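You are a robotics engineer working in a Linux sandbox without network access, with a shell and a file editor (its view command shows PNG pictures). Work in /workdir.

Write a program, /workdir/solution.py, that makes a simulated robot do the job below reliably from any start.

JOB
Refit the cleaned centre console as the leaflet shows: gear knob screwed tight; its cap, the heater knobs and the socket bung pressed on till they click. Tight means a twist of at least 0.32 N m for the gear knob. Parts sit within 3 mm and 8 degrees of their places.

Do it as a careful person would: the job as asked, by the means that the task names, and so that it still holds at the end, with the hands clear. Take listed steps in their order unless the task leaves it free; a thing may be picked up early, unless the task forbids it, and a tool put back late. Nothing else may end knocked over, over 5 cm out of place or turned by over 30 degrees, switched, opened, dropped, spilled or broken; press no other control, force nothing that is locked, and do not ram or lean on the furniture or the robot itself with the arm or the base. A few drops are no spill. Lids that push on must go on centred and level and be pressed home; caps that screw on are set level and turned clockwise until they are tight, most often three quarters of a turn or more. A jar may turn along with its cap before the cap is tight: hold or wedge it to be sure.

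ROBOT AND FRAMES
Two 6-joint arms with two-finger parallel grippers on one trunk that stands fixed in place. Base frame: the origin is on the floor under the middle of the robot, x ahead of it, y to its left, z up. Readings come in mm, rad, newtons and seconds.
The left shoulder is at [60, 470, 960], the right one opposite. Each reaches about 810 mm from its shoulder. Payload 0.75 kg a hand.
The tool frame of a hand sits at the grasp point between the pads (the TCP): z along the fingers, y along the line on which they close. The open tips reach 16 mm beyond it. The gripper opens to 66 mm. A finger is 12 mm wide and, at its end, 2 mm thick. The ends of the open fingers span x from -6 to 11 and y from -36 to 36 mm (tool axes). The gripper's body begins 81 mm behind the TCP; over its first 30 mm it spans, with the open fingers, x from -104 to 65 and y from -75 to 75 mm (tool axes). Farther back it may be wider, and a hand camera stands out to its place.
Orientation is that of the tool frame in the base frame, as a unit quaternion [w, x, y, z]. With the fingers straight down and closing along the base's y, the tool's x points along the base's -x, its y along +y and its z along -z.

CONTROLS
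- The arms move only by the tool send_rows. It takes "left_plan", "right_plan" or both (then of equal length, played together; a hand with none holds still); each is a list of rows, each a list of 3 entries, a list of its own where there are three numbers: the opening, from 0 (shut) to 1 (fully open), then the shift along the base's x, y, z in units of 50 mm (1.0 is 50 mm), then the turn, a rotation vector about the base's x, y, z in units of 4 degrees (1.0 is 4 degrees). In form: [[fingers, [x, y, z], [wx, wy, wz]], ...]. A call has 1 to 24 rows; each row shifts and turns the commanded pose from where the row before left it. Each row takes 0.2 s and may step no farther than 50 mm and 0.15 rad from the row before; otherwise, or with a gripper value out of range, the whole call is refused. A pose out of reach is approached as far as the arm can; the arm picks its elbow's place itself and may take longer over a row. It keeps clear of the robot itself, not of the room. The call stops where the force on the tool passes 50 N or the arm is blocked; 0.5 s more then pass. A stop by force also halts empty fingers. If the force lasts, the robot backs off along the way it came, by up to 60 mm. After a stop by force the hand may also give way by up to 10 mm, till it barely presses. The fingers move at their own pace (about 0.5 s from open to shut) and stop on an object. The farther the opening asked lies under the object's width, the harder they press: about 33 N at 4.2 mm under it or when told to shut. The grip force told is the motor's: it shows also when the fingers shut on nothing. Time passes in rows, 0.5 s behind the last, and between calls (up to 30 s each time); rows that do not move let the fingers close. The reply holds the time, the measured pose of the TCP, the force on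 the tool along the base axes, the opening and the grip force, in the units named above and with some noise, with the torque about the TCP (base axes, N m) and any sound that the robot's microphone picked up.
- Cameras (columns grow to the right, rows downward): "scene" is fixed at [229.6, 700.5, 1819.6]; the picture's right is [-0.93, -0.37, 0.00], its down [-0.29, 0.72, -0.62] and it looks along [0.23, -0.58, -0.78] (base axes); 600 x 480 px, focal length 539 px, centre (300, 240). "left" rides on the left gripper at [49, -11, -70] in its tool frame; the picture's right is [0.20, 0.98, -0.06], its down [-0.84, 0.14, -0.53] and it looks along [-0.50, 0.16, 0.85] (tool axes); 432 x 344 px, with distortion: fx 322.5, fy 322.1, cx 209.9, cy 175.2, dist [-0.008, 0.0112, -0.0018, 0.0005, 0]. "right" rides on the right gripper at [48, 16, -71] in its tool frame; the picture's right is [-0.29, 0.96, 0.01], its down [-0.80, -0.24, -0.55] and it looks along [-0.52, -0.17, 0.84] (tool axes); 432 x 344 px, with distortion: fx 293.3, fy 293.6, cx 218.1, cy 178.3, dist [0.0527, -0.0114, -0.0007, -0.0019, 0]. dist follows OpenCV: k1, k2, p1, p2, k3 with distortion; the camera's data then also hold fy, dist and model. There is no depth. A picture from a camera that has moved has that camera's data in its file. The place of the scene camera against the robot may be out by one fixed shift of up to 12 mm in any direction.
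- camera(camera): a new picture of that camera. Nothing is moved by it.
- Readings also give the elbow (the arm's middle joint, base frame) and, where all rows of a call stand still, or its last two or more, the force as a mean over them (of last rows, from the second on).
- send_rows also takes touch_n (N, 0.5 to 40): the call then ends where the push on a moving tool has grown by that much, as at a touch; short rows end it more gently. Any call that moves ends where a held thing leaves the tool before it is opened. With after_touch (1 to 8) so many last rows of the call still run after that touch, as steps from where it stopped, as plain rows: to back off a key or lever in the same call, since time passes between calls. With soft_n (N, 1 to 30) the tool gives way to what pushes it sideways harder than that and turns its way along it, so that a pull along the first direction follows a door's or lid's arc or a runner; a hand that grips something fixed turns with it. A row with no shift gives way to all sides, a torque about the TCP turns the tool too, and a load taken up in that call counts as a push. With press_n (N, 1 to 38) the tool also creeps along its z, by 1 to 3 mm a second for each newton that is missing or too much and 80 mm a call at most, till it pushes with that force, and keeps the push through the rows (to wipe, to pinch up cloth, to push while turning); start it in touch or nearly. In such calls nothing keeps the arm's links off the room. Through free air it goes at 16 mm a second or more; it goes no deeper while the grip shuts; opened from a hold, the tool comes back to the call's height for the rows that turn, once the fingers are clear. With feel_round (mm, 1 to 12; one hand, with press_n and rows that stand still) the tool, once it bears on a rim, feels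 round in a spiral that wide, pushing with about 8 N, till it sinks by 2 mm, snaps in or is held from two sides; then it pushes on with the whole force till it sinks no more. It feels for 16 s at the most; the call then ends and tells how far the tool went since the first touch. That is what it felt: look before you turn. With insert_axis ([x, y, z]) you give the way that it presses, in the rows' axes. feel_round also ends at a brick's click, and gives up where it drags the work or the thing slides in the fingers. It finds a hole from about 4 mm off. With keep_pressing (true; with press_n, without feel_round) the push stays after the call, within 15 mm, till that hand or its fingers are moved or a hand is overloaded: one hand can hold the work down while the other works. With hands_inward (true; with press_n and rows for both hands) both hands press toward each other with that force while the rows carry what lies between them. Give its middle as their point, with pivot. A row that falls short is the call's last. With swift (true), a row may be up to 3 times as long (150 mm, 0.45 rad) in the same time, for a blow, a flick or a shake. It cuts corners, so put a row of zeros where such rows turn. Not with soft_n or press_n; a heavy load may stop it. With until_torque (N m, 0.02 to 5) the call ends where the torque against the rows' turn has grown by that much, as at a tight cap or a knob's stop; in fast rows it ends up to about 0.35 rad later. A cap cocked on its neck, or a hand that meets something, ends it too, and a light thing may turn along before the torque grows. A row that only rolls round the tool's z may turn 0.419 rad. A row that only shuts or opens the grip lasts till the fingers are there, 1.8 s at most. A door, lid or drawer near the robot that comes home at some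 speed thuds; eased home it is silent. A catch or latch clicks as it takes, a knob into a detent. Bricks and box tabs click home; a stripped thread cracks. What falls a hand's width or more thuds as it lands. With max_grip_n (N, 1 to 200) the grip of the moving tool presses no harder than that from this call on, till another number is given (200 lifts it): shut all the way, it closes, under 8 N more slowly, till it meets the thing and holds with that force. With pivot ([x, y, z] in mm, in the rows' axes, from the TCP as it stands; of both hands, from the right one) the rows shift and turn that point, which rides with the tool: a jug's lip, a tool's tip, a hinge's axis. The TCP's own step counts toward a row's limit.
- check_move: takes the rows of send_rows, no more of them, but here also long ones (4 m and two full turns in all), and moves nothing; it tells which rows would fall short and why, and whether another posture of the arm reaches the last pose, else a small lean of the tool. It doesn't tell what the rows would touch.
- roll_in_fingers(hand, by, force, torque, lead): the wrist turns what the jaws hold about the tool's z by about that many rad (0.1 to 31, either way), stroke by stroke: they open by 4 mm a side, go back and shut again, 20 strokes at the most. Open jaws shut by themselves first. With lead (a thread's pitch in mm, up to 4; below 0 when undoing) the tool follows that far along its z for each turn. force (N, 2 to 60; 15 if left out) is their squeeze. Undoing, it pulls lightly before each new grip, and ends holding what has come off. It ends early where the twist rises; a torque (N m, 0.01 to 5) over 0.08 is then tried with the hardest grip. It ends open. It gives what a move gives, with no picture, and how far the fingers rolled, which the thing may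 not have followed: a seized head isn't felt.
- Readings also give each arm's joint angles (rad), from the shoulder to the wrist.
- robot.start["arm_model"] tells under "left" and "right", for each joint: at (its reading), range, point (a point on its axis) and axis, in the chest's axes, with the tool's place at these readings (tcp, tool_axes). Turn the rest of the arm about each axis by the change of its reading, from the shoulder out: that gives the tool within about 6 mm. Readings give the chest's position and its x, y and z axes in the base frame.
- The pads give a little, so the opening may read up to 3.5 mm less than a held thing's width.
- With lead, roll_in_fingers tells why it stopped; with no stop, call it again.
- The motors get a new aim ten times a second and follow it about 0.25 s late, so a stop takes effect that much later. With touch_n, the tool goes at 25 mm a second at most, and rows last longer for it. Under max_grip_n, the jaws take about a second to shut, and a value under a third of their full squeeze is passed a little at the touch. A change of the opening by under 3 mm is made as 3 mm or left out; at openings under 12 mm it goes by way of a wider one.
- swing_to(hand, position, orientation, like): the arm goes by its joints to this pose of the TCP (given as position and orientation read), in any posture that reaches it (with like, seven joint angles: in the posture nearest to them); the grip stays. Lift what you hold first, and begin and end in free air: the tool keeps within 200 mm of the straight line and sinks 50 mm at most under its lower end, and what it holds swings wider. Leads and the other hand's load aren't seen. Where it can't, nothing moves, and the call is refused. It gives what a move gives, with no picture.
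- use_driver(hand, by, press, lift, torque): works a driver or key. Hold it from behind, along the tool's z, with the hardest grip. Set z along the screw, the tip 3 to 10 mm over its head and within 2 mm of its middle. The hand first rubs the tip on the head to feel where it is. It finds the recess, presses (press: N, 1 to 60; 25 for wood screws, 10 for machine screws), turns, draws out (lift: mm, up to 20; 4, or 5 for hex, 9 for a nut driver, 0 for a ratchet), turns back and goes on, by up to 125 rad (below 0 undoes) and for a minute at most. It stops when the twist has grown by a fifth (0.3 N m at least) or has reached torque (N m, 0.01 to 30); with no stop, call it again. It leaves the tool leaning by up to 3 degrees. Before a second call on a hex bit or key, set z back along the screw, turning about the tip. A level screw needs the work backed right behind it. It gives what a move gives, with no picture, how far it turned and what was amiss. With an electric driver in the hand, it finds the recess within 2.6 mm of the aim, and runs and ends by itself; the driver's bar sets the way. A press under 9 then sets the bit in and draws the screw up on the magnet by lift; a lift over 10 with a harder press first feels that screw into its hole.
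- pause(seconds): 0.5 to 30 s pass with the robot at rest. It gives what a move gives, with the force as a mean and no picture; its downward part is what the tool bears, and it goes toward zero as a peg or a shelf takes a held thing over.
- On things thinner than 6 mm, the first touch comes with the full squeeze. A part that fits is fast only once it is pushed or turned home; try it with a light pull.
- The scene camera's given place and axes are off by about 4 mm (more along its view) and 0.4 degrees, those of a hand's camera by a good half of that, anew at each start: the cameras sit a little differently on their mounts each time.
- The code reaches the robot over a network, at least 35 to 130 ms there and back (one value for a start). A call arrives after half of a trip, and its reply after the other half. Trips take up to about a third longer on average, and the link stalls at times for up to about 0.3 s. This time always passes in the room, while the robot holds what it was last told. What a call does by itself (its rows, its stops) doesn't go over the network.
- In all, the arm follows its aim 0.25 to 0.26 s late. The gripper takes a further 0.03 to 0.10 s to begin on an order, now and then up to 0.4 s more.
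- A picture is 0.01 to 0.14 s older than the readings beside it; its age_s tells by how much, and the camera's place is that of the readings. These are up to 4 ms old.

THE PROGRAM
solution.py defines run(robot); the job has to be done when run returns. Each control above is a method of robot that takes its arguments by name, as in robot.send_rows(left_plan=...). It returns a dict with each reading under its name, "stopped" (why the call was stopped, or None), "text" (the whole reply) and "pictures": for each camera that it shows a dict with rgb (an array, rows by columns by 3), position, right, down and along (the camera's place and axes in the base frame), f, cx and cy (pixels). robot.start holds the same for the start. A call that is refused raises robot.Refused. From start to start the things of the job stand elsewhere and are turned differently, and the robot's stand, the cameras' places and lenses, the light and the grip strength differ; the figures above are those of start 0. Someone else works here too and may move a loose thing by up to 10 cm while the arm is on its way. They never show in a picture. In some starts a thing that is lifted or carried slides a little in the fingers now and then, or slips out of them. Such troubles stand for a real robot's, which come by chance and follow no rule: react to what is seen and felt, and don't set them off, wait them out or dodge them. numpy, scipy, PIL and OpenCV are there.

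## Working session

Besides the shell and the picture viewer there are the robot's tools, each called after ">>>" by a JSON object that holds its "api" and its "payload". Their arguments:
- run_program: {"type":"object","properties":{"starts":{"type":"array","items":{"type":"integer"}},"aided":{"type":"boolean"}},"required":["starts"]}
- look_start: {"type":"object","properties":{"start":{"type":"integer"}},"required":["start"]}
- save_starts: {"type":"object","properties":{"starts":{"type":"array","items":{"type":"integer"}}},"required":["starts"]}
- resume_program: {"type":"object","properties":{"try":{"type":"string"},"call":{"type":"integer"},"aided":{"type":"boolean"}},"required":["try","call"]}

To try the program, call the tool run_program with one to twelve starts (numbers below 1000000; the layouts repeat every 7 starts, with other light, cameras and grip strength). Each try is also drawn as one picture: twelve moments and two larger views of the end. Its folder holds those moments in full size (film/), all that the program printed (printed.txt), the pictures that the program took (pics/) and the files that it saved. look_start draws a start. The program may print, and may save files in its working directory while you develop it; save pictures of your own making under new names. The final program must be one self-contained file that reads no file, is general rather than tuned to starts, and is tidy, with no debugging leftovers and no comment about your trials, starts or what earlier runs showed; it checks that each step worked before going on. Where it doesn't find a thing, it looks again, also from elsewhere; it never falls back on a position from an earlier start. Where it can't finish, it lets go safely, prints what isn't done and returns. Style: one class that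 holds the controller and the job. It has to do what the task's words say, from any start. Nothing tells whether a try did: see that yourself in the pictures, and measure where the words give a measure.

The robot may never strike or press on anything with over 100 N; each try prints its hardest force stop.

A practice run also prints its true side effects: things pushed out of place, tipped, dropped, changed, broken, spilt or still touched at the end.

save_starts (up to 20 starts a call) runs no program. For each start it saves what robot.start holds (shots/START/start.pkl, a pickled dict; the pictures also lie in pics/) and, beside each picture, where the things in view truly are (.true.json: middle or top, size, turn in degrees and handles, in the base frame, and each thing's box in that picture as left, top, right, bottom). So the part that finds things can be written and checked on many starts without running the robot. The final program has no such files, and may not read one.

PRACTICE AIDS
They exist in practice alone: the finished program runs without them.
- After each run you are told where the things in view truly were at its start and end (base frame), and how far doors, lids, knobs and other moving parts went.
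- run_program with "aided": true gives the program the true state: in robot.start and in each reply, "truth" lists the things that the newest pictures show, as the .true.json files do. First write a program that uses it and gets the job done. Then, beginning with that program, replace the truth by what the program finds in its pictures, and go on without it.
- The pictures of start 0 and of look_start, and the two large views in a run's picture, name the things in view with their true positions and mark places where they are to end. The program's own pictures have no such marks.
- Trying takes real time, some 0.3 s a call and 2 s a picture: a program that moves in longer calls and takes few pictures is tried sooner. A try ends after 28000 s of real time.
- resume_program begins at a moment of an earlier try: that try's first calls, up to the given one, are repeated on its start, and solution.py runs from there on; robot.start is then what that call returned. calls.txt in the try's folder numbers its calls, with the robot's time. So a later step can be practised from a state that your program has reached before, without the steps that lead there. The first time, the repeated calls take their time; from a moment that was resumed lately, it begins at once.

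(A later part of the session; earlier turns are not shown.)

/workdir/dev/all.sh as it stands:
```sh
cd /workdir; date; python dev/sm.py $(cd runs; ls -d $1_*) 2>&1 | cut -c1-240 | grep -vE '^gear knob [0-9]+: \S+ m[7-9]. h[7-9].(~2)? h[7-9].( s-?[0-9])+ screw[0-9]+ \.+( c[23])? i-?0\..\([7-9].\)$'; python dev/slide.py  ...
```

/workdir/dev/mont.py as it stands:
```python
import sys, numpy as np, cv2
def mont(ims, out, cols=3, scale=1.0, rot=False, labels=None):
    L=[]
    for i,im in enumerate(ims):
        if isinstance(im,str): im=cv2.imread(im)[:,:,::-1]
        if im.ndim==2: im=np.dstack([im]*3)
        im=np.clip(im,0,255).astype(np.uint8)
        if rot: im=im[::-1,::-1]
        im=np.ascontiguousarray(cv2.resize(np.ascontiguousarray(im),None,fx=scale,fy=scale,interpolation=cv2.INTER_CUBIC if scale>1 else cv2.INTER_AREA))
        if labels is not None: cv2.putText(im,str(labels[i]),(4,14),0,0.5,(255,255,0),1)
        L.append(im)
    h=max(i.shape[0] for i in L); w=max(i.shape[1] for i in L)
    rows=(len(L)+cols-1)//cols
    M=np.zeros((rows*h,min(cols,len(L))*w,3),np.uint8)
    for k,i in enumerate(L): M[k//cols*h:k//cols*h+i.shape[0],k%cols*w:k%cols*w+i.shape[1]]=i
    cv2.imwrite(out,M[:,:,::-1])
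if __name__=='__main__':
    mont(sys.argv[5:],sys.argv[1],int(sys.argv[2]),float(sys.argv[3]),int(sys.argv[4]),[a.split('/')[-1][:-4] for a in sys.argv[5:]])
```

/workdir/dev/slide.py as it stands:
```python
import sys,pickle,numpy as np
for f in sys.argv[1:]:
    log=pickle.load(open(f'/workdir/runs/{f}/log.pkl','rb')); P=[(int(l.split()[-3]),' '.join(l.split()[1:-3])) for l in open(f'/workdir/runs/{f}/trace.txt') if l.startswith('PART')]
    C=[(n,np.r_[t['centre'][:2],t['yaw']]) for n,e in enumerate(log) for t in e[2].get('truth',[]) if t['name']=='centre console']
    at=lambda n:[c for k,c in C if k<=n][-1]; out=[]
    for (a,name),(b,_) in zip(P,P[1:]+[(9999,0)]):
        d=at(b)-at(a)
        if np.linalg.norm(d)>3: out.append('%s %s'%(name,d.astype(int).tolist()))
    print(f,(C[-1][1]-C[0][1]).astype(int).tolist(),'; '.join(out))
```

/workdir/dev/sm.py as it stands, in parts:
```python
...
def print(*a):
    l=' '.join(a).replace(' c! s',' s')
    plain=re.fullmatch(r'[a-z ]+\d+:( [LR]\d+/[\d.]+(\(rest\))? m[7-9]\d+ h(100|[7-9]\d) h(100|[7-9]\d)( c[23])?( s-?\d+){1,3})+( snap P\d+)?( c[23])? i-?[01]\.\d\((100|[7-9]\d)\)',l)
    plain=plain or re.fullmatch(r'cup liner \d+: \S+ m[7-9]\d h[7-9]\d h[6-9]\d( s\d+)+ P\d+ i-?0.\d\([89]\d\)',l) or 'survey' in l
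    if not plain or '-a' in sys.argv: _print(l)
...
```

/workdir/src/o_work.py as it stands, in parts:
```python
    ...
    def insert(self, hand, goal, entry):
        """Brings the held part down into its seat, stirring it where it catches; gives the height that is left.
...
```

>>> {"api": "run_program", "payload": {"starts": [98,99,100,105,106,107,108,109,110,111,112,113], "aided": true}}

```text
start 98: the program ran to its end; ended at 1563 s after 1241 calls; force stops 0; side effects: none; picture: runs/043_start98/film.png
truly, at the start (base frame, mm): centre console middle [547.0, -70.0, 805.0], turned -80.0 degrees; red switch middle [545.0, 271.0, 755.0], turned -105.0 degrees; blue switch middle [446.0, 196.0, 755.0], turned -82.0 degrees; yellow switch middle [451.0, 373.0, 755.0], turned -102.0 degrees; orange switch middle [515.0, 212.0, 755.0], turned -132.0 degrees; green switch middle [519.0, 332.0, 755.0], turned -91.0 degrees; white switch middle [487.0, 259.0, 755.0], turned -85.0 degrees; cup liner middle [488.0, -359.0, 767.0], turned -78.0 degrees; cup liner middle [411.0, -478.0, 767.0], turned -82.0 degrees; coin holder middle [538.0, -497.0, 757.0], turned -74.0 degrees; gear gaiter middle [605.0, -371.0, 771.0], turned -100.0 degrees; gaiter collar middle [746.0, 319.0, 747.0], turned -89.0 degrees; gear knob middle [731.0, -341.0, 766.0], turned -93.0 degrees; knob cap middle [705.0, -502.0, 749.0], turned -100.0 degrees; heater knob middle [642.0, 216.0, 752.0], turned -97.0 degrees; heater knob middle [620.0, 314.0, 752.0], turned -83.0 degrees
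truly, at the end (base frame, mm): centre console middle [551.0, -69.0, 805.0], turned -80.0 degrees; red switch middle [486.0, 42.0, 789.0], turned -80.0 degrees; blue switch middle [531.0, 49.0, 789.0], turned -80.0 degrees; yellow switch middle [575.0, 57.0, 789.0], turned -80.0 degrees; orange switch middle [514.0, -121.0, 789.0], turned -80.0 degrees; green switch middle [558.0, -114.0, 789.0], turned -80.0 degrees; white switch middle [602.0, -106.0, 789.0], turned -80.0 degrees; cup liner middle [529.0, -188.0, 777.0], turned -49.0 degrees; cup liner middle [610.0, -174.0, 777.0], turned 8.0 degrees; coin holder middle [582.0, -249.0, 788.0], turned -80.0 degrees; gear gaiter middle [545.0, -32.0, 813.0], turned -81.0 degrees; gaiter collar middle [545.0, -33.0, 847.0], turned -119.0 degrees; gear knob middle [544.0, -32.0, 877.0], turned -179.0 degrees; knob cap middle [544.0, -32.0, 904.0], turned -41.0 degrees; heater knob middle [574.0, 118.0, 801.0], turned -112.0 degrees; heater knob middle [467.0, 100.0, 801.0], turned -114.0 degrees
real 1739s

start 99: the program ran to its end; ended at 1423 s after 1076 calls; force stops 0; side effects: none; picture: runs/043_start99/film.png
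truly, at the start (base frame, mm): centre console middle [504.0, -127.0, 789.0], turned -76.0 degrees; red switch middle [351.0, 226.0, 743.0], turned -100.0 degrees; blue switch middle [277.0, 12.0, 743.0], turned -88.0 degrees; yellow switch middle [360.0, 342.0, 743.0], turned -91.0 degrees; orange switch middle [253.0, 59.0, 743.0], turned -126.0 degrees; green switch middle [316.0, 84.0, 743.0], turned -124.0 degrees; white switch middle [307.0, 281.0, 743.0], turned -97.0 degrees; cup liner middle [373.0, -375.0, 754.0], turned -84.0 degrees; cup liner middle [423.0, -473.0, 754.0], turned -51.0 degrees; coin holder middle [608.0, -531.0, 744.0], turned -64.0 degrees; gear gaiter middle [548.0, -406.0, 757.0], turned -70.0 degrees; gaiter collar middle [599.0, 325.0, 735.0], turned -51.0 degrees; gear knob middle [723.0, -258.0, 753.0], turned -103.0 degrees; knob cap middle [722.0, -393.0, 738.0], turned -93.0 degrees; heater knob middle [429.0, 133.0, 740.0], turned -87.0 degrees; heater knob middle [446.0, 207.0, 740.0], turned -114.0 degrees
truly, at the end (base frame, mm): centre console middle [514.0, -129.0, 789.0], turned -78.0 degrees; red switch middle [450.0, -30.0, 774.0], turned -78.0 degrees; blue switch middle [490.0, -21.0, 774.0], turned -78.0 degrees; yellow switch middle [531.0, -13.0, 774.0], turned -78.0 degrees; orange switch middle [482.0, -178.0, 774.0], turned -78.0 degrees; green switch middle [523.0, -169.0, 774.0], turned -78.0 degrees; white switch middle [563.0, -161.0, 774.0], turned -78.0 degrees; cup liner middle [572.0, -222.0, 763.0], turned -71.0 degrees; cup liner middle [500.0, -238.0, 764.0], turned -23.0 degrees; coin holder middle [550.0, -292.0, 773.0], turned -78.0 degrees; gear gaiter middle [506.0, -95.0, 795.0], turned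 -78.0 degrees; gaiter collar middle [507.0, -96.0, 827.0], turned -8.0 degrees; gear knob middle [507.0, -95.0, 854.0], turned 37.0 degrees; knob cap middle [507.0, -95.0, 879.0], turned -64.0 degrees; socket bung middle [479.0, 32.0, 774.0], turned -73.0 degrees
real 1594s

start 100: the program ran to its end; ended at 1567 s after 1220 calls; force stops 0; side effects: none; picture: runs/043_start100/film.png
truly, at the start (base frame, mm): centre console middle [584.0, -61.0, 803.0], turned -88.0 degrees; red switch middle [415.0, 225.0, 755.0], turned -100.0 degrees; blue switch middle [364.0, 31.0, 755.0], turned -50.0 degrees; white switch middle [478.0, 332.0, 755.0], turned -52.0 degrees; orange switch middle [317.0, 90.0, 755.0], turned -109.0 degrees; yellow switch middle [420.0, 319.0, 755.0], turned -87.0 degrees; green switch middle [309.0, 242.0, 755.0], turned -79.0 degrees; cup liner middle [477.0, -387.0, 766.0], turned -85.0 degrees; cup liner middle [543.0, -533.0, 766.0], turned -80.0 degrees; coin holder middle [662.0, -495.0, 756.0], turned -74.0 degrees; gear gaiter middle [602.0, -405.0, 769.0], turned -73.0 degrees; gaiter collar middle [681.0, 296.0, 746.0], turned -103.0 degrees; gear knob middle [743.0, -304.0, 765.0], turned -68.0 degrees; knob cap middle [673.0, -346.0, 749.0], turned -90.0 degrees; heater knob middle [557.0, 239.0, 751.0], turned -44.0 degrees; heater knob middle [475.0, 240.0, 751.0], turned -80.0 degrees
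truly, at the end (base frame, mm): centre console middle [598.0, -47.0, 803.0], turned -89.0 degrees; red switch middle [552.0, 72.0, 787.0], turned -89.0 degrees; blue switch middle [596.0, 72.0, 787.0], turned -89.0 degrees; white switch middle [641.0, 73.0, 787.0], turned -89.0 degrees; orange switch middle [555.0, -91.0, 787.0], turned -89.0 degrees; yellow switch middle [599.0, -91.0, 787.0], turned -89.0 degrees; green switch middle [644.0, -90.0, 787.0], turned -89.0 degrees; cup liner middle [640.0, -157.0, 776.0], turned 5.0 degrees; cup liner middle [560.0, -158.0, 776.0], turned -36.0 degrees; coin holder middle [602.0, -227.0, 786.0], turned -89.0 degrees; gear gaiter middle [598.0, -9.0, 811.0], turned -89.0 degrees; gaiter collar middle [598.0, -10.0, 844.0], turned -89.0 degrees; gear knob middle [597.0, -10.0, 874.0], turned 166.0 degrees; knob cap middle [597.0, -10.0, 901.0], turned -121.0 degrees; heater knob middle [542.0, 130.0, 799.0], turned -60.0 degrees; socket bung middle [595.0, 131.0, 787.0], turned -104.0 degrees
real 1935s

start 105: the program ran to its end; ended at 1577 s after 1192 calls; force stops 0; side effects: none; picture: runs/043_start105/film.png
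truly, at the start (base frame, mm): centre console middle [547.0, -69.0, 805.0], turned -80.0 degrees; red switch middle [545.0, 271.0, 755.0], turned -105.0 degrees; blue switch middle [446.0, 196.0, 755.0], turned -82.0 degrees; yellow switch middle [451.0, 373.0, 755.0], turned -102.0 degrees; orange switch middle [515.0, 212.0, 755.0], turned -132.0 degrees; green switch middle [519.0, 332.0, 755.0], turned -91.0 degrees; white switch middle [487.0, 259.0, 755.0], turned -85.0 degrees; cup liner middle [488.0, -359.0, 767.0], turned -78.0 degrees; cup liner middle [411.0, -478.0, 767.0], turned -82.0 degrees; coin holder middle [539.0, -497.0, 757.0], turned -74.0 degrees; gear gaiter middle [605.0, -371.0, 771.0], turned -100.0 degrees; gaiter collar middle [746.0, 319.0, 747.0], turned -89.0 degrees; gear knob middle [731.0, -341.0, 766.0], turned -93.0 degrees; knob cap middle [705.0, -502.0, 749.0], turned -100.0 degrees; heater knob middle [642.0, 216.0, 752.0], turned -97.0 degrees; heater knob middle [620.0, 314.0, 752.0], turned -83.0 degrees
truly, at the end (base frame, mm): centre console middle [548.0, -70.0, 805.0], turned -80.0 degrees; red switch middle [483.0, 42.0, 789.0], turned -80.0 degrees; blue switch middle [527.0, 50.0, 789.0], turned -81.0 degrees; yellow switch middle [571.0, 57.0, 789.0], turned -80.0 degrees; orange switch middle [511.0, -121.0, 789.0], turned -80.0 degrees; green switch middle [555.0, -114.0, 789.0], turned -80.0 degrees; white switch middle [599.0, -106.0, 789.0], turned -80.0 degrees; cup liner middle [527.0, -188.0, 777.0], turned -63.0 degrees; cup liner middle [607.0, -174.0, 777.0], turned 8.0 degrees; coin holder middle [578.0, -250.0, 788.0], turned -80.0 degrees; gear gaiter middle [541.0, -32.0, 813.0], turned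 -80.0 degrees; gaiter collar middle [541.0, -33.0, 847.0], turned -118.0 degrees; gear knob middle [541.0, -32.0, 877.0], turned -180.0 degrees; knob cap middle [541.0, -32.0, 904.0], turned -40.0 degrees; heater knob middle [570.0, 118.0, 801.0], turned -112.0 degrees; heater knob middle [464.0, 100.0, 801.0], turned -118.0 degrees
real 1761s

start 106: the program ran to its end; ended at 1484 s after 1111 calls; force stops 0; side effects: none; picture: runs/043_start106/film.png
truly, at the start (base frame, mm): centre console middle [504.0, -127.0, 789.0], turned -76.0 degrees; red switch middle [351.0, 226.0, 743.0], turned -100.0 degrees; blue switch middle [277.0, 12.0, 743.0], turned -88.0 degrees; yellow switch middle [360.0, 342.0, 743.0], turned -91.0 degrees; orange switch middle [253.0, 59.0, 743.0], turned -126.0 degrees; green switch middle [316.0, 84.0, 743.0], turned -124.0 degrees; white switch middle [307.0, 281.0, 743.0], turned -97.0 degrees; cup liner middle [373.0, -375.0, 754.0], turned -84.0 degrees; cup liner middle [423.0, -473.0, 754.0], turned -51.0 degrees; coin holder middle [608.0, -530.0, 744.0], turned -64.0 degrees; gear gaiter middle [548.0, -406.0, 757.0], turned -70.0 degrees; gaiter collar middle [599.0, 325.0, 735.0], turned -51.0 degrees; gear knob middle [723.0, -258.0, 753.0], turned -103.0 degrees; knob cap middle [722.0, -393.0, 738.0], turned -93.0 degrees; heater knob middle [429.0, 133.0, 740.0], turned -87.0 degrees; heater knob middle [446.0, 207.0, 740.0], turned -114.0 degrees
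truly, at the end (base frame, mm): centre console middle [510.0, -126.0, 789.0], turned -78.0 degrees; orange switch middle [479.0, -175.0, 774.0], turned -78.0 degrees; green switch middle [520.0, -167.0, 774.0], turned -78.0 degrees; white switch middle [560.0, -158.0, 774.0], turned -78.0 degrees; cup liner middle [569.0, -219.0, 763.0], turned -71.0 degrees; cup liner middle [495.0, -236.0, 763.0], turned -23.0 degrees; coin holder middle [547.0, -289.0, 773.0], turned -78.0 degrees; gear gaiter middle [504.0, -93.0, 795.0], turned -78.0 degrees; gaiter collar middle [504.0, -93.0, 827.0], turned -1.0 degrees; gear knob middle [503.0, -93.0, 854.0], turned 41.0 degrees; knob cap middle [503.0, -93.0, 879.0], turned -64.0 degrees; heater knob middle [427.0, 25.0, 785.0], turned -129.0 degrees; socket bung middle [476.0, 35.0, 775.0], turned -70.0 degrees
real 1683s

start 107: the program ran to its end; ended at 1406 s after 1120 calls; force stops 0; side effects: none; picture: runs/043_start107/film.png
truly, at the start (base frame, mm): centre console middle [584.0, -61.0, 803.0], turned -88.0 degrees; red switch middle [415.0, 225.0, 755.0], turned -100.0 degrees; blue switch middle [364.0, 31.0, 755.0], turned -50.0 degrees; white switch middle [478.0, 332.0, 755.0], turned -52.0 degrees; orange switch middle [317.0, 90.0, 755.0], turned -109.0 degrees; yellow switch middle [420.0, 319.0, 755.0], turned -87.0 degrees; green switch middle [309.0, 242.0, 755.0], turned -79.0 degrees; cup liner middle [477.0, -387.0, 766.0], turned -85.0 degrees; cup liner middle [543.0, -533.0, 766.0], turned -80.0 degrees; coin holder middle [662.0, -495.0, 756.0], turned -74.0 degrees; gear gaiter middle [602.0, -405.0, 769.0], turned -73.0 degrees; gaiter collar middle [681.0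, 296.0, 746.0], turned -103.0 degrees; gear knob middle [743.0, -304.0, 765.0], turned -68.0 degrees; knob cap middle [673.0, -346.0, 749.0], turned -90.0 degrees; heater knob middle [557.0, 239.0, 751.0], turned -44.0 degrees; heater knob middle [475.0, 240.0, 751.0], turned -80.0 degrees
truly, at the end (base frame, mm): centre console middle [586.0, -61.0, 803.0], turned -88.0 degrees; red switch middle [538.0, 56.0, 787.0], turned -88.0 degrees; blue switch middle [582.0, 57.0, 787.0], turned -88.0 degrees; white switch middle [626.0, 59.0, 787.0], turned -88.0 degrees; orange switch middle [543.0, -107.0, 787.0], turned -88.0 degrees; yellow switch middle [588.0, -105.0, 787.0], turned -88.0 degrees; green switch middle [632.0, -104.0, 787.0], turned -88.0 degrees; cup liner middle [630.0, -171.0, 776.0], turned 6.0 degrees; cup liner middle [550.0, -173.0, 776.0], turned -35.0 degrees; coin holder middle [593.0, -240.0, 786.0], turned -88.0 degrees; gear gaiter middle [585.0, -23.0, 811.0], turned -88.0 degrees; gaiter collar middle [584.0, -24.0, 844.0], turned -89.0 degrees; gear knob middle [585.0, -24.0, 874.0], turned -174.0 degrees; knob cap middle [585.0, -24.0, 901.0], turned -105.0 degrees; heater knob middle [633.0, 118.0, 799.0], turned 16.0 degrees; heater knob middle [528.0, 115.0, 799.0], turned -95.0 degrees
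real 1621s

start 108: the program ran to its end; ended at 1750 s after 1310 calls; force stops 0; side effects: none; picture: runs/043_start108/film.png
truly, at the start (base frame, mm): centre console middle [522.0, -181.0, 791.0], turned -97.0 degrees; red switch middle [495.0, 214.0, 748.0], turned -105.0 degrees; blue switch middle [420.0, 96.0, 748.0], turned -105.0 degrees; green switch middle [418.0, 150.0, 748.0], turned -90.0 degrees; orange switch middle [513.0, 101.0, 748.0], turned -92.0 degrees; yellow switch middle [481.0, 318.0, 748.0], turned -94.0 degrees; white switch middle [617.0, 313.0, 748.0], turned -129.0 degrees; cup liner middle [369.0, -329.0, 758.0], turned -71.0 degrees; cup liner middle [361.0, -418.0, 758.0], turned -81.0 degrees; coin holder middle [512.0, -556.0, 749.0], turned -101.0 degrees; gear gaiter middle [470.0, -457.0, 761.0], turned -87.0 degrees; gaiter collar middle [740.0, 256.0, 740.0], turned -99.0 degrees; gear knob middle [625.0, -442.0, 757.0], turned -112.0 degrees; knob cap middle [726.0, -423.0, 742.0], turned -79.0 degrees; heater knob middle [550.0, 194.0, 745.0], turned -93.0 degrees; heater knob middle [550.0, 248.0, 745.0], turned -77.0 degrees
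truly, at the end (base frame, mm): centre console middle [505.0, -193.0, 791.0], turned -98.0 degrees; red switch middle [480.0, -82.0, 777.0], turned -98.0 degrees; blue switch middle [520.0, -88.0, 777.0], turned -98.0 degrees; green switch middle [559.0, -93.0, 777.0], turned -98.0 degrees; orange switch middle [460.0, -227.0, 777.0], turned -98.0 degrees; yellow switch middle [499.0, -232.0, 777.0], turned -98.0 degrees; cup liner middle [456.0, -286.0, 767.0], turned -71.0 degrees; cup liner middle [527.0, -296.0, 767.0], turned -67.0 degrees; coin holder middle [483.0, -352.0, 776.0], turned -98.0 degrees; gear gaiter middle [509.0, -160.0, 798.0], turned -98.0 degrees; gaiter collar middle [510.0, -160.0, 828.0], turned -101.0 degrees; gear knob middle [510.0, -160.0, 855.0], turned 141.0 degrees; knob cap middle [510.0, -160.0, 878.0], turned -49.0 degrees; heater knob middle [574.0, -42.0, 788.0], turned 176.0 degrees; heater knob middle [480.0, -28.0, 788.0], turned -168.0 degrees; socket bung middle [527.0, -35.0, 777.0], turned -131.0 degrees
real 1808s

start 109: the program ran to its end; ended at 1645 s after 1367 calls; force stops 1, the hardest at 50 N; side effects: none; picture: runs/043_start109/film.png
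truly, at the start (base frame, mm): centre console middle [521.0, -13.0, 800.0], turned -101.0 degrees; red switch middle [483.0, 301.0, 755.0], turned -80.0 degrees; blue switch middle [365.0, 231.0, 755.0], turned -118.0 degrees; green switch middle [384.0, 312.0, 755.0], turned -123.0 degrees; orange switch middle [415.0, 217.0, 755.0], turned -96.0 degrees; white switch middle [503.0, 344.0, 755.0], turned -81.0 degrees; yellow switch middle [414.0, 414.0, 755.0], turned -79.0 degrees; cup liner middle [493.0, -314.0, 766.0], turned -74.0 degrees; cup liner middle [506.0, -438.0, 766.0], turned -46.0 degrees; coin holder middle [619.0, -435.0, 756.0], turned -90.0 degrees; gear gaiter middle [587.0, -311.0, 769.0], turned -81.0 degrees; gaiter collar middle [647.0, 392.0, 747.0], turned -94.0 degrees; gear knob middle [686.0, -283.0, 765.0], turned -115.0 degrees; knob cap middle [675.0, -363.0, 750.0], turned -101.0 degrees; heater knob middle [678.0, 161.0, 752.0], turned -48.0 degrees; heater knob middle [586.0, 262.0, 752.0], turned -66.0 degrees
truly, at the end (base frame, mm): centre console middle [522.0, -14.0, 800.0], turned -101.0 degrees; red switch middle [503.0, 101.0, 785.0], turned -101.0 degrees; blue switch middle [543.0, 93.0, 785.0], turned -101.0 degrees; green switch middle [583.0, 85.0, 785.0], turned -101.0 degrees; orange switch middle [474.0, -46.0, 785.0], turned -101.0 degrees; white switch middle [514.0, -53.0, 785.0], turned -101.0 degrees; yellow switch middle [554.0, -61.0, 785.0], turned -101.0 degrees; cup liner middle [540.0, -120.0, 774.0], turned -59.0 degrees; cup liner middle [467.0, -106.0, 775.0], turned -17.0 degrees; coin holder middle [491.0, -174.0, 784.0], turned -101.0 degrees; gear gaiter middle [528.0, 20.0, 806.0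], turned -101.0 degrees; gaiter collar middle [528.0, 20.0, 837.0], turned -84.0 degrees; gear knob middle [529.0, 20.0, 864.0], turned 79.0 degrees; knob cap middle [529.0, 20.0, 889.0], turned -117.0 degrees; heater knob middle [602.0, 137.0, 796.0], turned -93.0 degrees; heater knob middle [506.0, 155.0, 796.0], turned -82.0 degrees
real 1997s

start 110: the program ran to its end; ended at 1445 s after 1185 calls; force stops 0; side effects: none; picture: runs/043_start110/film.png
truly, at the start (base frame, mm): centre console middle [497.0, -20.0, 805.0], turned -91.0 degrees; red switch middle [423.0, 317.0, 761.0], turned -93.0 degrees; blue switch middle [360.0, 195.0, 761.0], turned -85.0 degrees; green switch middle [377.0, 373.0, 761.0], turned -73.0 degrees; orange switch middle [449.0, 256.0, 761.0], turned -83.0 degrees; white switch middle [461.0, 412.0, 761.0], turned -102.0 degrees; yellow switch middle [384.0, 453.0, 761.0], turned -110.0 degrees; cup liner middle [435.0, -297.0, 771.0], turned -97.0 degrees; cup liner middle [437.0, -403.0, 771.0], turned -79.0 degrees; coin holder middle [589.0, -416.0, 762.0], turned -103.0 degrees; gear gaiter middle [558.0, -323.0, 774.0], turned -76.0 degrees; gaiter collar middle [618.0, 451.0, 753.0], turned -57.0 degrees; gear knob middle [665.0, -291.0, 770.0], turned -88.0 degrees; knob cap middle [733.0, -366.0, 755.0], turned -99.0 degrees; heater knob middle [541.0, 326.0, 758.0], turned -88.0 degrees; heater knob middle [541.0, 407.0, 758.0], turned -66.0 degrees
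truly, at the end (base frame, mm): centre console middle [497.0, -20.0, 805.0], turned -91.0 degrees; red switch middle [458.0, 89.0, 791.0], turned -91.0 degrees; green switch middle [539.0, 87.0, 791.0], turned -91.0 degrees; orange switch middle [456.0, -60.0, 791.0], turned -91.0 degrees; white switch middle [497.0, -61.0, 791.0], turned -91.0 degrees; yellow switch middle [537.0, -61.0, 791.0], turned -91.0 degrees; cup liner middle [459.0, -122.0, 780.0], turned -81.0 degrees; cup liner middle [533.0, -123.0, 781.0], turned -49.0 degrees; coin holder middle [495.0, -184.0, 790.0], turned -91.0 degrees; gear gaiter middle [498.0, 14.0, 812.0], turned -91.0 degrees; gaiter collar middle [497.0, 13.0, 843.0], turned -149.0 degrees; gear knob middle [498.0, 14.0, 870.0], turned -130.0 degrees; knob cap middle [498.0, 14.0, 895.0], turned -53.0 degrees; heater knob middle [451.0, 143.0, 802.0], turned -104.0 degrees; heater knob middle [548.0, 142.0, 802.0], turned -96.0 degrees
real 1586s

start 111: the program ran to its end; ended at 1530 s after 1171 calls; force stops 0; side effects: none; picture: runs/043_start111/film.png
truly, at the start (base frame, mm): centre console middle [533.0, -30.0, 785.0], turned -69.0 degrees; red switch middle [468.0, 206.0, 742.0], turned -73.0 degrees; blue switch middle [380.0, 196.0, 742.0], turned -72.0 degrees; green switch middle [403.0, 279.0, 742.0], turned -90.0 degrees; orange switch middle [320.0, 217.0, 742.0], turned -73.0 degrees; white switch middle [280.0, 336.0, 742.0], turned -113.0 degrees; yellow switch middle [332.0, 343.0, 742.0], turned -44.0 degrees; cup liner middle [410.0, -238.0, 753.0], turned -56.0 degrees; cup liner middle [479.0, -333.0, 753.0], turned -49.0 degrees; coin holder middle [572.0, -411.0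, 743.0], turned -46.0 degrees; gear gaiter middle [572.0, -288.0, 755.0], turned -58.0 degrees; gaiter collar middle [668.0, 382.0, 735.0], turned -70.0 degrees; gear knob middle [675.0, -252.0, 752.0], turned -99.0 degrees; knob cap middle [744.0, -391.0, 737.0], turned -107.0 degrees; heater knob middle [523.0, 309.0, 740.0], turned -83.0 degrees; heater knob middle [570.0, 346.0, 740.0], turned -102.0 degrees
truly, at the end (base frame, mm): centre console middle [544.0, -27.0, 785.0], turned -68.0 degrees; red switch middle [469.0, 55.0, 771.0], turned -68.0 degrees; blue switch middle [505.0, 69.0, 771.0], turned -68.0 degrees; orange switch middle [522.0, -78.0, 771.0], turned -68.0 degrees; white switch middle [558.0, -64.0, 771.0], turned -69.0 degrees; yellow switch middle [595.0, -49.0, 771.0], turned -68.0 degrees; cup liner middle [613.0, -105.0, 761.0], turned -131.0 degrees; cup liner middle [548.0, -132.0, 762.0], turned -34.0 degrees; coin holder middle [603.0, -174.0, 770.0], turned -68.0 degrees; gear gaiter middle [532.0, 3.0, 792.0], turned -68.0 degrees; gaiter collar middle [532.0, 3.0, 822.0], turned -84.0 degrees; gear knob middle [532.0, 3.0, 848.0], turned 74.0 degrees; knob cap middle [532.0, 3.0, 871.0], turned -62.0 degrees; heater knob middle [529.0, 135.0, 782.0], turned -98.0 degrees; heater knob middle [442.0, 101.0, 782.0], turned -117.0 degrees; socket bung middle [486.0, 118.0, 771.0], turned -129.0 degrees
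real 1761s

start 112: the program ran to its end; ended at 1599 s after 1263 calls; force stops 0; side effects: none; picture: runs/043_start112/film.png
truly, at the start (base frame, mm): centre console middle [547.0, -70.0, 805.0], turned -80.0 degrees; red switch middle [545.0, 271.0, 755.0], turned -105.0 degrees; blue switch middle [446.0, 196.0, 755.0], turned -82.0 degrees; yellow switch middle [451.0, 373.0, 755.0], turned -102.0 degrees; orange switch middle [515.0, 212.0, 755.0], turned -132.0 degrees; green switch middle [519.0, 332.0, 755.0], turned -91.0 degrees; white switch middle [487.0, 259.0, 755.0], turned -85.0 degrees; cup liner middle [488.0, -359.0, 767.0], turned -78.0 degrees; cup liner middle [411.0, -478.0, 767.0], turned -82.0 degrees; coin holder middle [538.0, -497.0, 757.0], turned -74.0 degrees; gear gaiter middle [605.0, -371.0, 771.0], turned -100.0 degrees; gaiter collar middle [746.0, 319.0, 747.0], turned -89.0 degrees; gear knob middle [731.0, -341.0, 766.0], turned -93.0 degrees; knob cap middle [705.0, -502.0, 749.0], turned -100.0 degrees; heater knob middle [642.0, 216.0, 752.0], turned -97.0 degrees; heater knob middle [620.0, 314.0, 752.0], turned -83.0 degrees
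truly, at the end (base frame, mm): centre console middle [549.0, -71.0, 805.0], turned -80.0 degrees; red switch middle [485.0, 40.0, 789.0], turned -80.0 degrees; blue switch middle [529.0, 47.0, 789.0], turned -80.0 degrees; yellow switch middle [574.0, 55.0, 789.0], turned -80.0 degrees; orange switch middle [513.0, -123.0, 789.0], turned -80.0 degrees; green switch middle [557.0, -116.0, 789.0], turned -81.0 degrees; white switch middle [602.0, -108.0, 789.0], turned -80.0 degrees; cup liner middle [529.0, -189.0, 777.0], turned -62.0 degrees; cup liner middle [609.0, -176.0, 777.0], turned 8.0 degrees; coin holder middle [581.0, -251.0, 788.0], turned -80.0 degrees; gear gaiter middle [544.0, -34.0, 813.0], turned -80.0 degrees; gaiter collar middle [543.0, -35.0, 847.0], turned -119.0 degrees; gear knob middle [543.0, -34.0, 877.0], turned -177.0 degrees; knob cap middle [543.0, -34.0, 904.0], turned -41.0 degrees; heater knob middle [572.0, 117.0, 801.0], turned -112.0 degrees; heater knob middle [465.0, 98.0, 801.0], turned -114.0 degrees
real 1821s

start 113: the program ran to its end; ended at 1520 s after 1136 calls; force stops 0; side effects: none; picture: runs/043_start113/film.png
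truly, at the start (base frame, mm): centre console middle [504.0, -127.0, 789.0], turned -76.0 degrees; red switch middle [351.0, 226.0, 743.0], turned -100.0 degrees; blue switch middle [277.0, 12.0, 743.0], turned -88.0 degrees; yellow switch middle [360.0, 342.0, 743.0], turned -91.0 degrees; orange switch middle [253.0, 59.0, 743.0], turned -126.0 degrees; green switch middle [316.0, 84.0, 743.0], turned -124.0 degrees; white switch middle [307.0, 281.0, 743.0], turned -97.0 degrees; cup liner middle [373.0, -375.0, 754.0], turned -84.0 degrees; cup liner middle [423.0, -473.0, 754.0], turned -51.0 degrees; coin holder middle [608.0, -531.0, 744.0], turned -64.0 degrees; gear gaiter middle [548.0, -406.0, 757.0], turned -70.0 degrees; gaiter collar middle [599.0, 325.0, 735.0], turned -51.0 degrees; gear knob middle [723.0, -258.0, 753.0], turned -103.0 degrees; knob cap middle [722.0, -393.0, 738.0], turned -93.0 degrees; heater knob middle [429.0, 133.0, 740.0], turned -87.0 degrees; heater knob middle [446.0, 207.0, 740.0], turned -114.0 degrees
truly, at the end (base frame, mm): centre console middle [504.0, -128.0, 789.0], turned -76.0 degrees; yellow switch middle [519.0, -11.0, 774.0], turned -76.0 degrees; orange switch middle [474.0, -178.0, 774.0], turned -76.0 degrees; green switch middle [514.0, -168.0, 774.0], turned -76.0 degrees; white switch middle [554.0, -158.0, 774.0], turned -76.0 degrees; cup liner middle [564.0, -219.0, 763.0], turned -83.0 degrees; cup liner middle [492.0, -237.0, 763.0], turned -20.0 degrees; coin holder middle [544.0, -290.0, 773.0], turned -76.0 degrees; gear gaiter middle [497.0, -94.0, 795.0], turned -76.0 degrees; gaiter collar middle [497.0, -94.0, 827.0], turned -6.0 degrees; gear knob middle [496.0, -94.0, 854.0], turned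 38.0 degrees; knob cap middle [496.0, -94.0, 879.0], turned -62.0 degrees; heater knob middle [417.0, 21.0, 785.0], turned -87.0 degrees
real 1695s
```

```bash
cd /workdir && bash dev/all.sh 043
```

```text
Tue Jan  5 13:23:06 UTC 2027
== 043_start100
white switch 75: L46/5.4 m33!78 SEARCH78 L46/5.9 m82 h93 h90 s14 s0 i0.6(100)
blue switch 118: L32/3.4 m93 h97 h97 s19 s12 s5 s-0 i0.6(95)
green switch 186: L0/0.3(rest) m95 h93 h90 s-2 R32/3.1 m84 h98 h93 s14 s2 P18 i0.9(90)
gaiter 624: R40/3.0 m80 h80 h68~4 s46 s6 s2 P29 c4 i-0.0(73)
gear knob 720: R40/3.0 m71 h36 h47 s-1 screw747 ........................................... i0.3(76)
knob cap 1177: R40/7.2 m85 h74 h47 s2 snap P20 i0.8(95)
== 043_start105
yellow switch 78: L32/3.2 m97 h99 h99 creep!103 s13 s0 i0.0(99)
heater knob 500: L16/1.5 m95 h86 h93 snap s0 P12 i0.2(96)
coin holder 651: R4/1.0 m99 h97 h97~3 s-1 i0.1(99)
gaiter 690: R28/1.8 m91 h87 h90~4 s-1 i-0.3(83)
== 043_start106
yellow switch 92: L28/3.2 m82 h97 h83 s15 h85 s12 s-0 i0.2(98)
red switch 187: L16/2.7 m96 h99 h95 s14 h87 s-1 i0.3(95)
white switch 246: L0/0.5(rest) m85 h92 h92~3 s0 R8/1.2 m89 h99 h88 s0 i0.5(100)
green switch 329: R12/2.2 m84 h92 h94 creep!348 s11 s0 i0.3(85)
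socket bung 400: L8/1.0 m86 h79 h86 s14 h89 s4 snap P30 i0.4(92)
collar 708: L40/5.4 m80 h72 h81~4 s29 h73 s24 s1 i0.5(72)
gear knob 761: R40/3.4 m88 h66 h81 s3 s-1 screw789 ..................... i-0.5(75)
== 043_start107
orange switch 322: R16/2.0 m06!324 SEARCH324 R28/3.0 m96 h98 h93 s0 i0.4(99)
heater knob 462: L8/0.9 m96 h97~3 h90 s2 snap P23 i0.3(96)
knob cap 1074: R32/5.4 m86 h76 h68 s6 h69 s4 snap s0 P13 i0.6(86)
== 043_start108
blue switch 210: L0/0.3(rest) m89 creep!233 L0/0.3(rest) m79 h100 h99 s-0 R20/1.9 m86 h94 h89 s1 i0.2(96)
white switch 381: L4/0.3(rest) m89 creep!398 L4/0.3(rest) m86 h94 h94 s-0 R4/1.1 m95 h92 h85 s1 c2 i0.7(99)
collar 894: L40/5.7(rest) m92 h75 h80 s-1 R8/2.2 m93 h89 h89 s23 s0 i0.4(64)
== 043_start109
green switch 80: L20/3.9 m87 h99 h97 s16 s13 h97 s0 i-0.0(93)
socket bung 405: L50/5.1(rest) m83 h71~3 h69 s0 L8/1.0 m85 h91 h89 s10 s6 snap P27 i0.1(93)
gaiter 685: R36/2.6 m91 h76 h75 s37 s4 P41 i2.3(79)/t4 P42 i2.5(83)/t4 <804 6 (right): F 50 N (the readings are from after the sto None> P1 iinf(82)@812/t4 L28/1.6 m79/t4 h74/t4 h89 s-0 i-0.3(80)
collar 853: L24/4.1 m98 h97 h86 s16 h77~11/t13 s21 s18 s-0 i-0.1(73)
knob cap 1288: R32/4.9 m86 h77 h76 s2 P33 i1.2(96) s6 snap P21 i0.3(93)
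== 043_start110
red switch 158: L0/1.1 m87 h96 h84~5 s9 s-2 i-0.3(99)
white switch 263: L0/0.3(rest) m88 h95 h95 s2 R12/1.4 m97 creep!320 R12/1.4 m91 h96 h92 s1 i0.8(100)
socket bung 430: L16/1.4 m90 creep!451 L16/1.4 m91 h90 h89 creep!475 s5 snap P19 i-0.2(95)
coin holder 690: R0/1.0 m99 h97 h98 s18 h98 s11 s0 i0.1(99)
== 043_start111
yellow switch 197: L0/0.3(rest) m88 h98 h98 s1 R28/2.6 m96 h98 h89 creep!250 s12 s0 c3 i0.1(98)
knob cap 1109: R28/4.2 m96 h91 h83 s5 h81 s2 snap P31 i0.7(91)
== 043_start112
blue switch 109: L20/2.4 m88 h99 h95 s17 s14 h93 s0 i0.3(94)
white switch 186: L0/0.3(rest) m98 h97 h97 s1 R24/2.1 m94 h93~2 h87 s1 i0.7(99)
green switch 262: L0/0.3(rest) m91 creep!279 L0/0.3(rest) m90 h95 h99 s0 R16/1.4 m96 h99 h93 s14 s1 i0.4(90)
orange switch 352: L4/0.3(rest) m97 h95 h97 s1 R8/1.2 m93 creep!407 R8/1.2 m91 creep!426 R8/1.2 m87 h93 h93 s1 i0.4(99)
collar 801: L36/4.9 m91 h83 h88 s10 s0 i0.7(69)
== 043_start113
yellow switch 78: L28/3.2 m91 h98 h90 s16 h94 s11 s-1 i-0.4(98)
green switch 269: R12/2.3 m87 h99 h94 s11 h91 s2 P40 i-0.3(93)
cup liner 540: R0/1.3 m91 h90 h80~19 s38 h75/t20 s38 h68/t24 s39 putback593 creep!598 s13 R0/1.3 m45!609 SEARCH609 R0/1.3 m90 h90 h67 s33 P20 i0.0(90)
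== 043_start98
blue switch 119: L20/2.3 m32!121 SEARCH121 L20/2.5 m95 h96 h89 s16 h89 s0 i1.1(97)
green switch 289: L0/0.3(rest) m91 creep!305 L0/0.3(rest) m90 h96 h95 s-0 R16/1.4 m94!344 SEARCH344 R16/1.4 m93 h96 h94 s13 s0 i0.4(97)
knob cap 1190: R28/3.4 m89 h85 h34 s5 s2 snap P29 i1.3(75)
== 043_start99
yellow switch 79: L28/3.2 m86 h95 h97 creep!101 s13 s1 i0.7(99)
blue switch 115: R16/1.8 m89 h99 h98 s-0 c4 i0.1(98)
orange switch 295: R0/1.3 m87 creep!311 R0/1.3 m90 creep!333 R0/1.3 m89 h94 h92 s12 s0 i0.1(98)
coin holder 569: R4/1.0 m98 h88 h92 c! creep!595 s1 i0.8(96)
knob cap 1038: R28/3.4 m95 h78~2 h80 s1 snap P23 i1.0(94)
043_start100 [14, 14, -1] gaiter [4, 1, 0]; gear knob [-1, 11, -1]
043_start106 [6, 1, -2] gear knob [3, 2, -1]
043_start108 [-17, -12, -1] gear knob [-22, -13, -1]
043_start111 [11, 3, 1] yellow switch [3, 1, 1]; gear knob [4, 1, 0]
100: 4 0 108 ; 105: 4 0 90 ; 106: 4 0 76 ; 107: 4 0 87 ; 108: 4 0 80 ; 109: 4 0 82 ; 110: 4 0 82 ; 111: 4 0 86 ; 112: 4 0 90 ; 113: 4 0 98 ; 98: 4 0 95 ; 99: 4 0 99 ; 
```

```bash
cd /workdir; sed -n '/PART cup liner 540/,/PART cup liner 6/p' runs/043_start113/trace.txt | cut -c1-170 | head -24; echo; sed -n '/PART gaiter/,/PART collar/p' runs/043_start109/trace.txt | cut -c1-170; ls runs/043_start113/o05[4-9]* runs/043_start109/o0[67]*; python - <<'E'
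import sys,glob; sys.path.insert(0,'dev')
from mont import mont
import cv2
fs=sorted(glob.glob('runs/043_start113/o05[4-9]*'))[1:5]+sorted(glob.glob('runs/043_start109/o07*'))[:4]
print(fs); mont([cv2.resize(cv2.imread(f)[...,::-1],None,fx=.75,fy=.75,interpolation=cv2.INTER_AREA) for f in fs],'a.png',4)
E
```

```text
PART cup liner 540 clock 737.1
  route 540 right lean 0 cost 1.3 entry 35.4 [ 498.5 -228.9  739.6] 0.3s
    measure 542 True [ 0.7 -0.1 -0.2 -0.1  0.1  0. ] 0.91 0.47 0.46 seen 1.00 TRUE-est [-2.9 -0.1  0.4] tilt 0
    creep 549 True 6 1.0 [-0.3 -0.   0. ]
    hold 552 True [ 0.1  0.   0.5  0.  -0.3  0. ] 0.90 0.90 0.50 seen 0.84 gap 36.4/35.1 TRUE-est [-2.8  0.2 -0.2] tilt 0
    hold 555 True [ -0.3   0.    5.    0.  -18.9   0. ] 0.65 0.66 0.58 0.48 0.72 0.80 seen 0.79 gap 36.7/35.1 TRUE-est [-7.7 -4.3 -6.8] tilt 0
    console 555 True [ 0.1  0.1 -0. ] sup 0.83 n 144 
    creep 560 True 4 0.3 [0.4 0.6 0. ]
    sink 562 2 left 38.2 [0.7 0.3] [-6. -5.  8.]
    insert 566 left 38.1
    hold 568 True [ 0.1 -0.   0.  -0.  -0.2  0. ] 0.71 0.75 0.40 seen 0.79 gap 36.9/35.1 TRUE-est [-9.6 -5.7 -3.1] tilt 20
    console 568 True [-0.  -0.1 -0. ] sup 0.84 n 129 
    creep 572 True 3 0.9 [-0.1 -0.6  0. ]
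    sink 574 2 left 37.9 [2.1 0.5] [10.  7. 11.]
    insert 578 left 37.9
    hold 580 True [ 0.3  0.1  0.   0.  -0.2 -0. ] 0.68 0.43 0.64 seen 0.80 gap 37.2/35.1 TRUE-est [-11.5  -5.9  -2.7] tilt 24
    console 580 True [ 0.1  0.  -0. ] sup 0.83 n 122 
    creep 587 True 6 0.9 [-0.5 -0.5  0. ]
    sink 589 2 left 38.8 [-0.2 -0.5] [-8. -6.  9.]
    insert 593 left 39.0
NOTE putback593
    creep 598 False 3 10.3 [0.3 0.3 0. ]
    sink 598 0 left 12.8 [0.3 0.3] [-5.  0. 24.]
    insert 598 left 12.8

PART gaiter 685 clock 839.5
  route 685 right lean 36 cost 2.6 entry 43.5 [533.2  23.7 781.8] 0.1s
    measure 688 True [ 1.5  1.6  1.3  0.4 -0.  -0.3] 0.91 0.91 0.91 0.73 0.45 0.38 seen 0.57 TRUE-est [ 1.   1.5 -0.4] tilt 0
    creep 697 True 8 -0.6 [-0.1  0.3  0.2]
    hold 700 True [-0.  -0.   0.7 -0.1  0.   0.3] 0.74 0.76 0.74 seen 0.45 gap 23.8/23.9 TRUE-est [ 1.2  1.7 -1. ] tilt 0
    hold 703 True [-0.1 -0.   0.   0.   0.   0.1] 0.75 0.75 0.75 seen 0.44 gap 23.8/23.9 TRUE-est [ 1.1  0.9 -0.1] tilt 0
    console 703 False [0. 0. 0.] sup 0.99 n 9 
    console 707 True [ 0.1 -0.1  0. ] sup 0.88 n 181 
    creep 709 True 1 -3.6 [-1.9 -0.8  0. ]
    sink 714 5 left 37.0 [1.3 0.7] [-0. -3. 14.]
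    sink 721 6 left 3.8 [ 1.  -0.5] [-2. -2. 13.]
    insert 723 left 3.0
    press 736 dz 0.2 [ -8. -10.  41.]
    console 746 True [-0.  -0.2 -0. ] sup 0.88 n 321 
    inspect 746 2.3 [3.  0.6 2.3] lean 4 0.79 0.79 0.51 0.52 0.59 0.48 seen 0.73 TRUE-est [-0.7 -0.   0.7] tilt 4
    creep 753 True 6 0.2 [-0.1  0.4  0.2]
    press 770 dz 0.3 [-4. -5. 42.]
    console 780 True [ 0. -0.  0.] sup 0.87 n 344 
    inspect 780 2.5 [ 3.3 -0.3  2.5] lean 4 0.43 0.83 0.52 0.60 0.61 0.46 seen 0.74 TRUE-est [0.3 1.2 0.5] tilt 4
    creep 787 True 6 0.3 [-0.2 -0.5 -0.4]
      ! 804  6 (right hand): F 50 N (the readings are from after the sto None
    press 804 dz -0.1 [2. 2. 1.]
    console 808 True [-0.  -0.  -0.1] sup 0.89 n 380 
    console 812 True [ 0.1 -0.1  0. ] sup 0.88 n 539 
    inspect 812 inf [ 3.7 -0.2  3.3] lean 4 0.82 0.33 0.63 0.66 0.63 0.43 seen 1.00 TRUE-est [ 0.2  1.5 -0.3] tilt 4
  route 812 left lean 28 cost 1.6 entry 43.5 [533.2  23.8 782.1] 0.1s
    measure 816 True [-1.1  0.4 -0.8  0.1 -0.4 -0. ] 0.79 0.79 0.44 0.58 0.58 0.41 seen 0.60 TRUE-est [-0.4  0.3  0.6] tilt 4
    creep 826 True 9 -0.1 [ 0.2  0.6 -0.2]
    hold 829 True [ 0.   0.1  0.5  0.3 -0.3 -0. ] 0.74 0.74 0.74 seen 0.48 gap 23.8/23.9 TRUE-est [-1.  -0.5  0.4] tilt 4
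    hold 832 True [-0.  -0.1  0.1  0.  -0.1  0. ] 0.89 0.89 0.89 seen 0.48 gap 23.8/23.9 TRUE-est [-0.2  0.1  0.4] tilt 0
    console 832 True [ 0.1 -0.1 -0. ] sup 0.87 n 124 
    creep 835 True 2 -1.0 [0.4 0.1 0. ]
    sink 846 11 left -0.3 [1.2 0.1] [-0. -1. 12.]
    insert 846 left -0.3
    console 853 True [ 0.1 -0.  -0. ] sup 0.89 n 263 
    inspect 853 -0.3 [-0.6  0.2 -0.3] lean 0 0.38 0.29 0.79 0.80 0.80 0.67 seen 0.73 TRUE-est [ 0.4 -0.9  0.3] tilt 0
PART collar 853 clock 1023.1
runs/043_start109/o0610i.jpg
runs/043_start109/o0612m.jpg
runs/043_start109/o0623h.jpg
runs/043_start109/o0626h.jpg
runs/043_start109/o0647i.jpg
runs/043_start109/o0649m.jpg
runs/043_start109/o0659h.jpg
runs/043_start109/o0662h.jpg
runs/043_start109/o0685i.jpg
runs/043_start109/o0688m.jpg
runs/043_start109/o0700h.jpg
runs/043_start109/o0703h.jpg
runs/043_start109/o0746i.jpg
runs/043_start109/o0780i.jpg
runs/043_start113/o0540i.jpg
runs/043_start113/o0542m.jpg
runs/043_start113/o0552h.jpg
runs/043_start113/o0555h.jpg
runs/043_start113/o0568h.jpg
runs/043_start113/o0580h.jpg
['runs/043_start113/o0542m.jpg', 'runs/043_start113/o0552h.jpg', 'runs/043_start113/o0555h.jpg', 'runs/043_start113/o0568h.jpg', 'runs/043_start109/o0700h.jpg', 'runs/043_start109/o0703h.jpg', 'runs/043_start109/o0746i.jpg', 'runs/043_start109/o0780i.jpg']
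```

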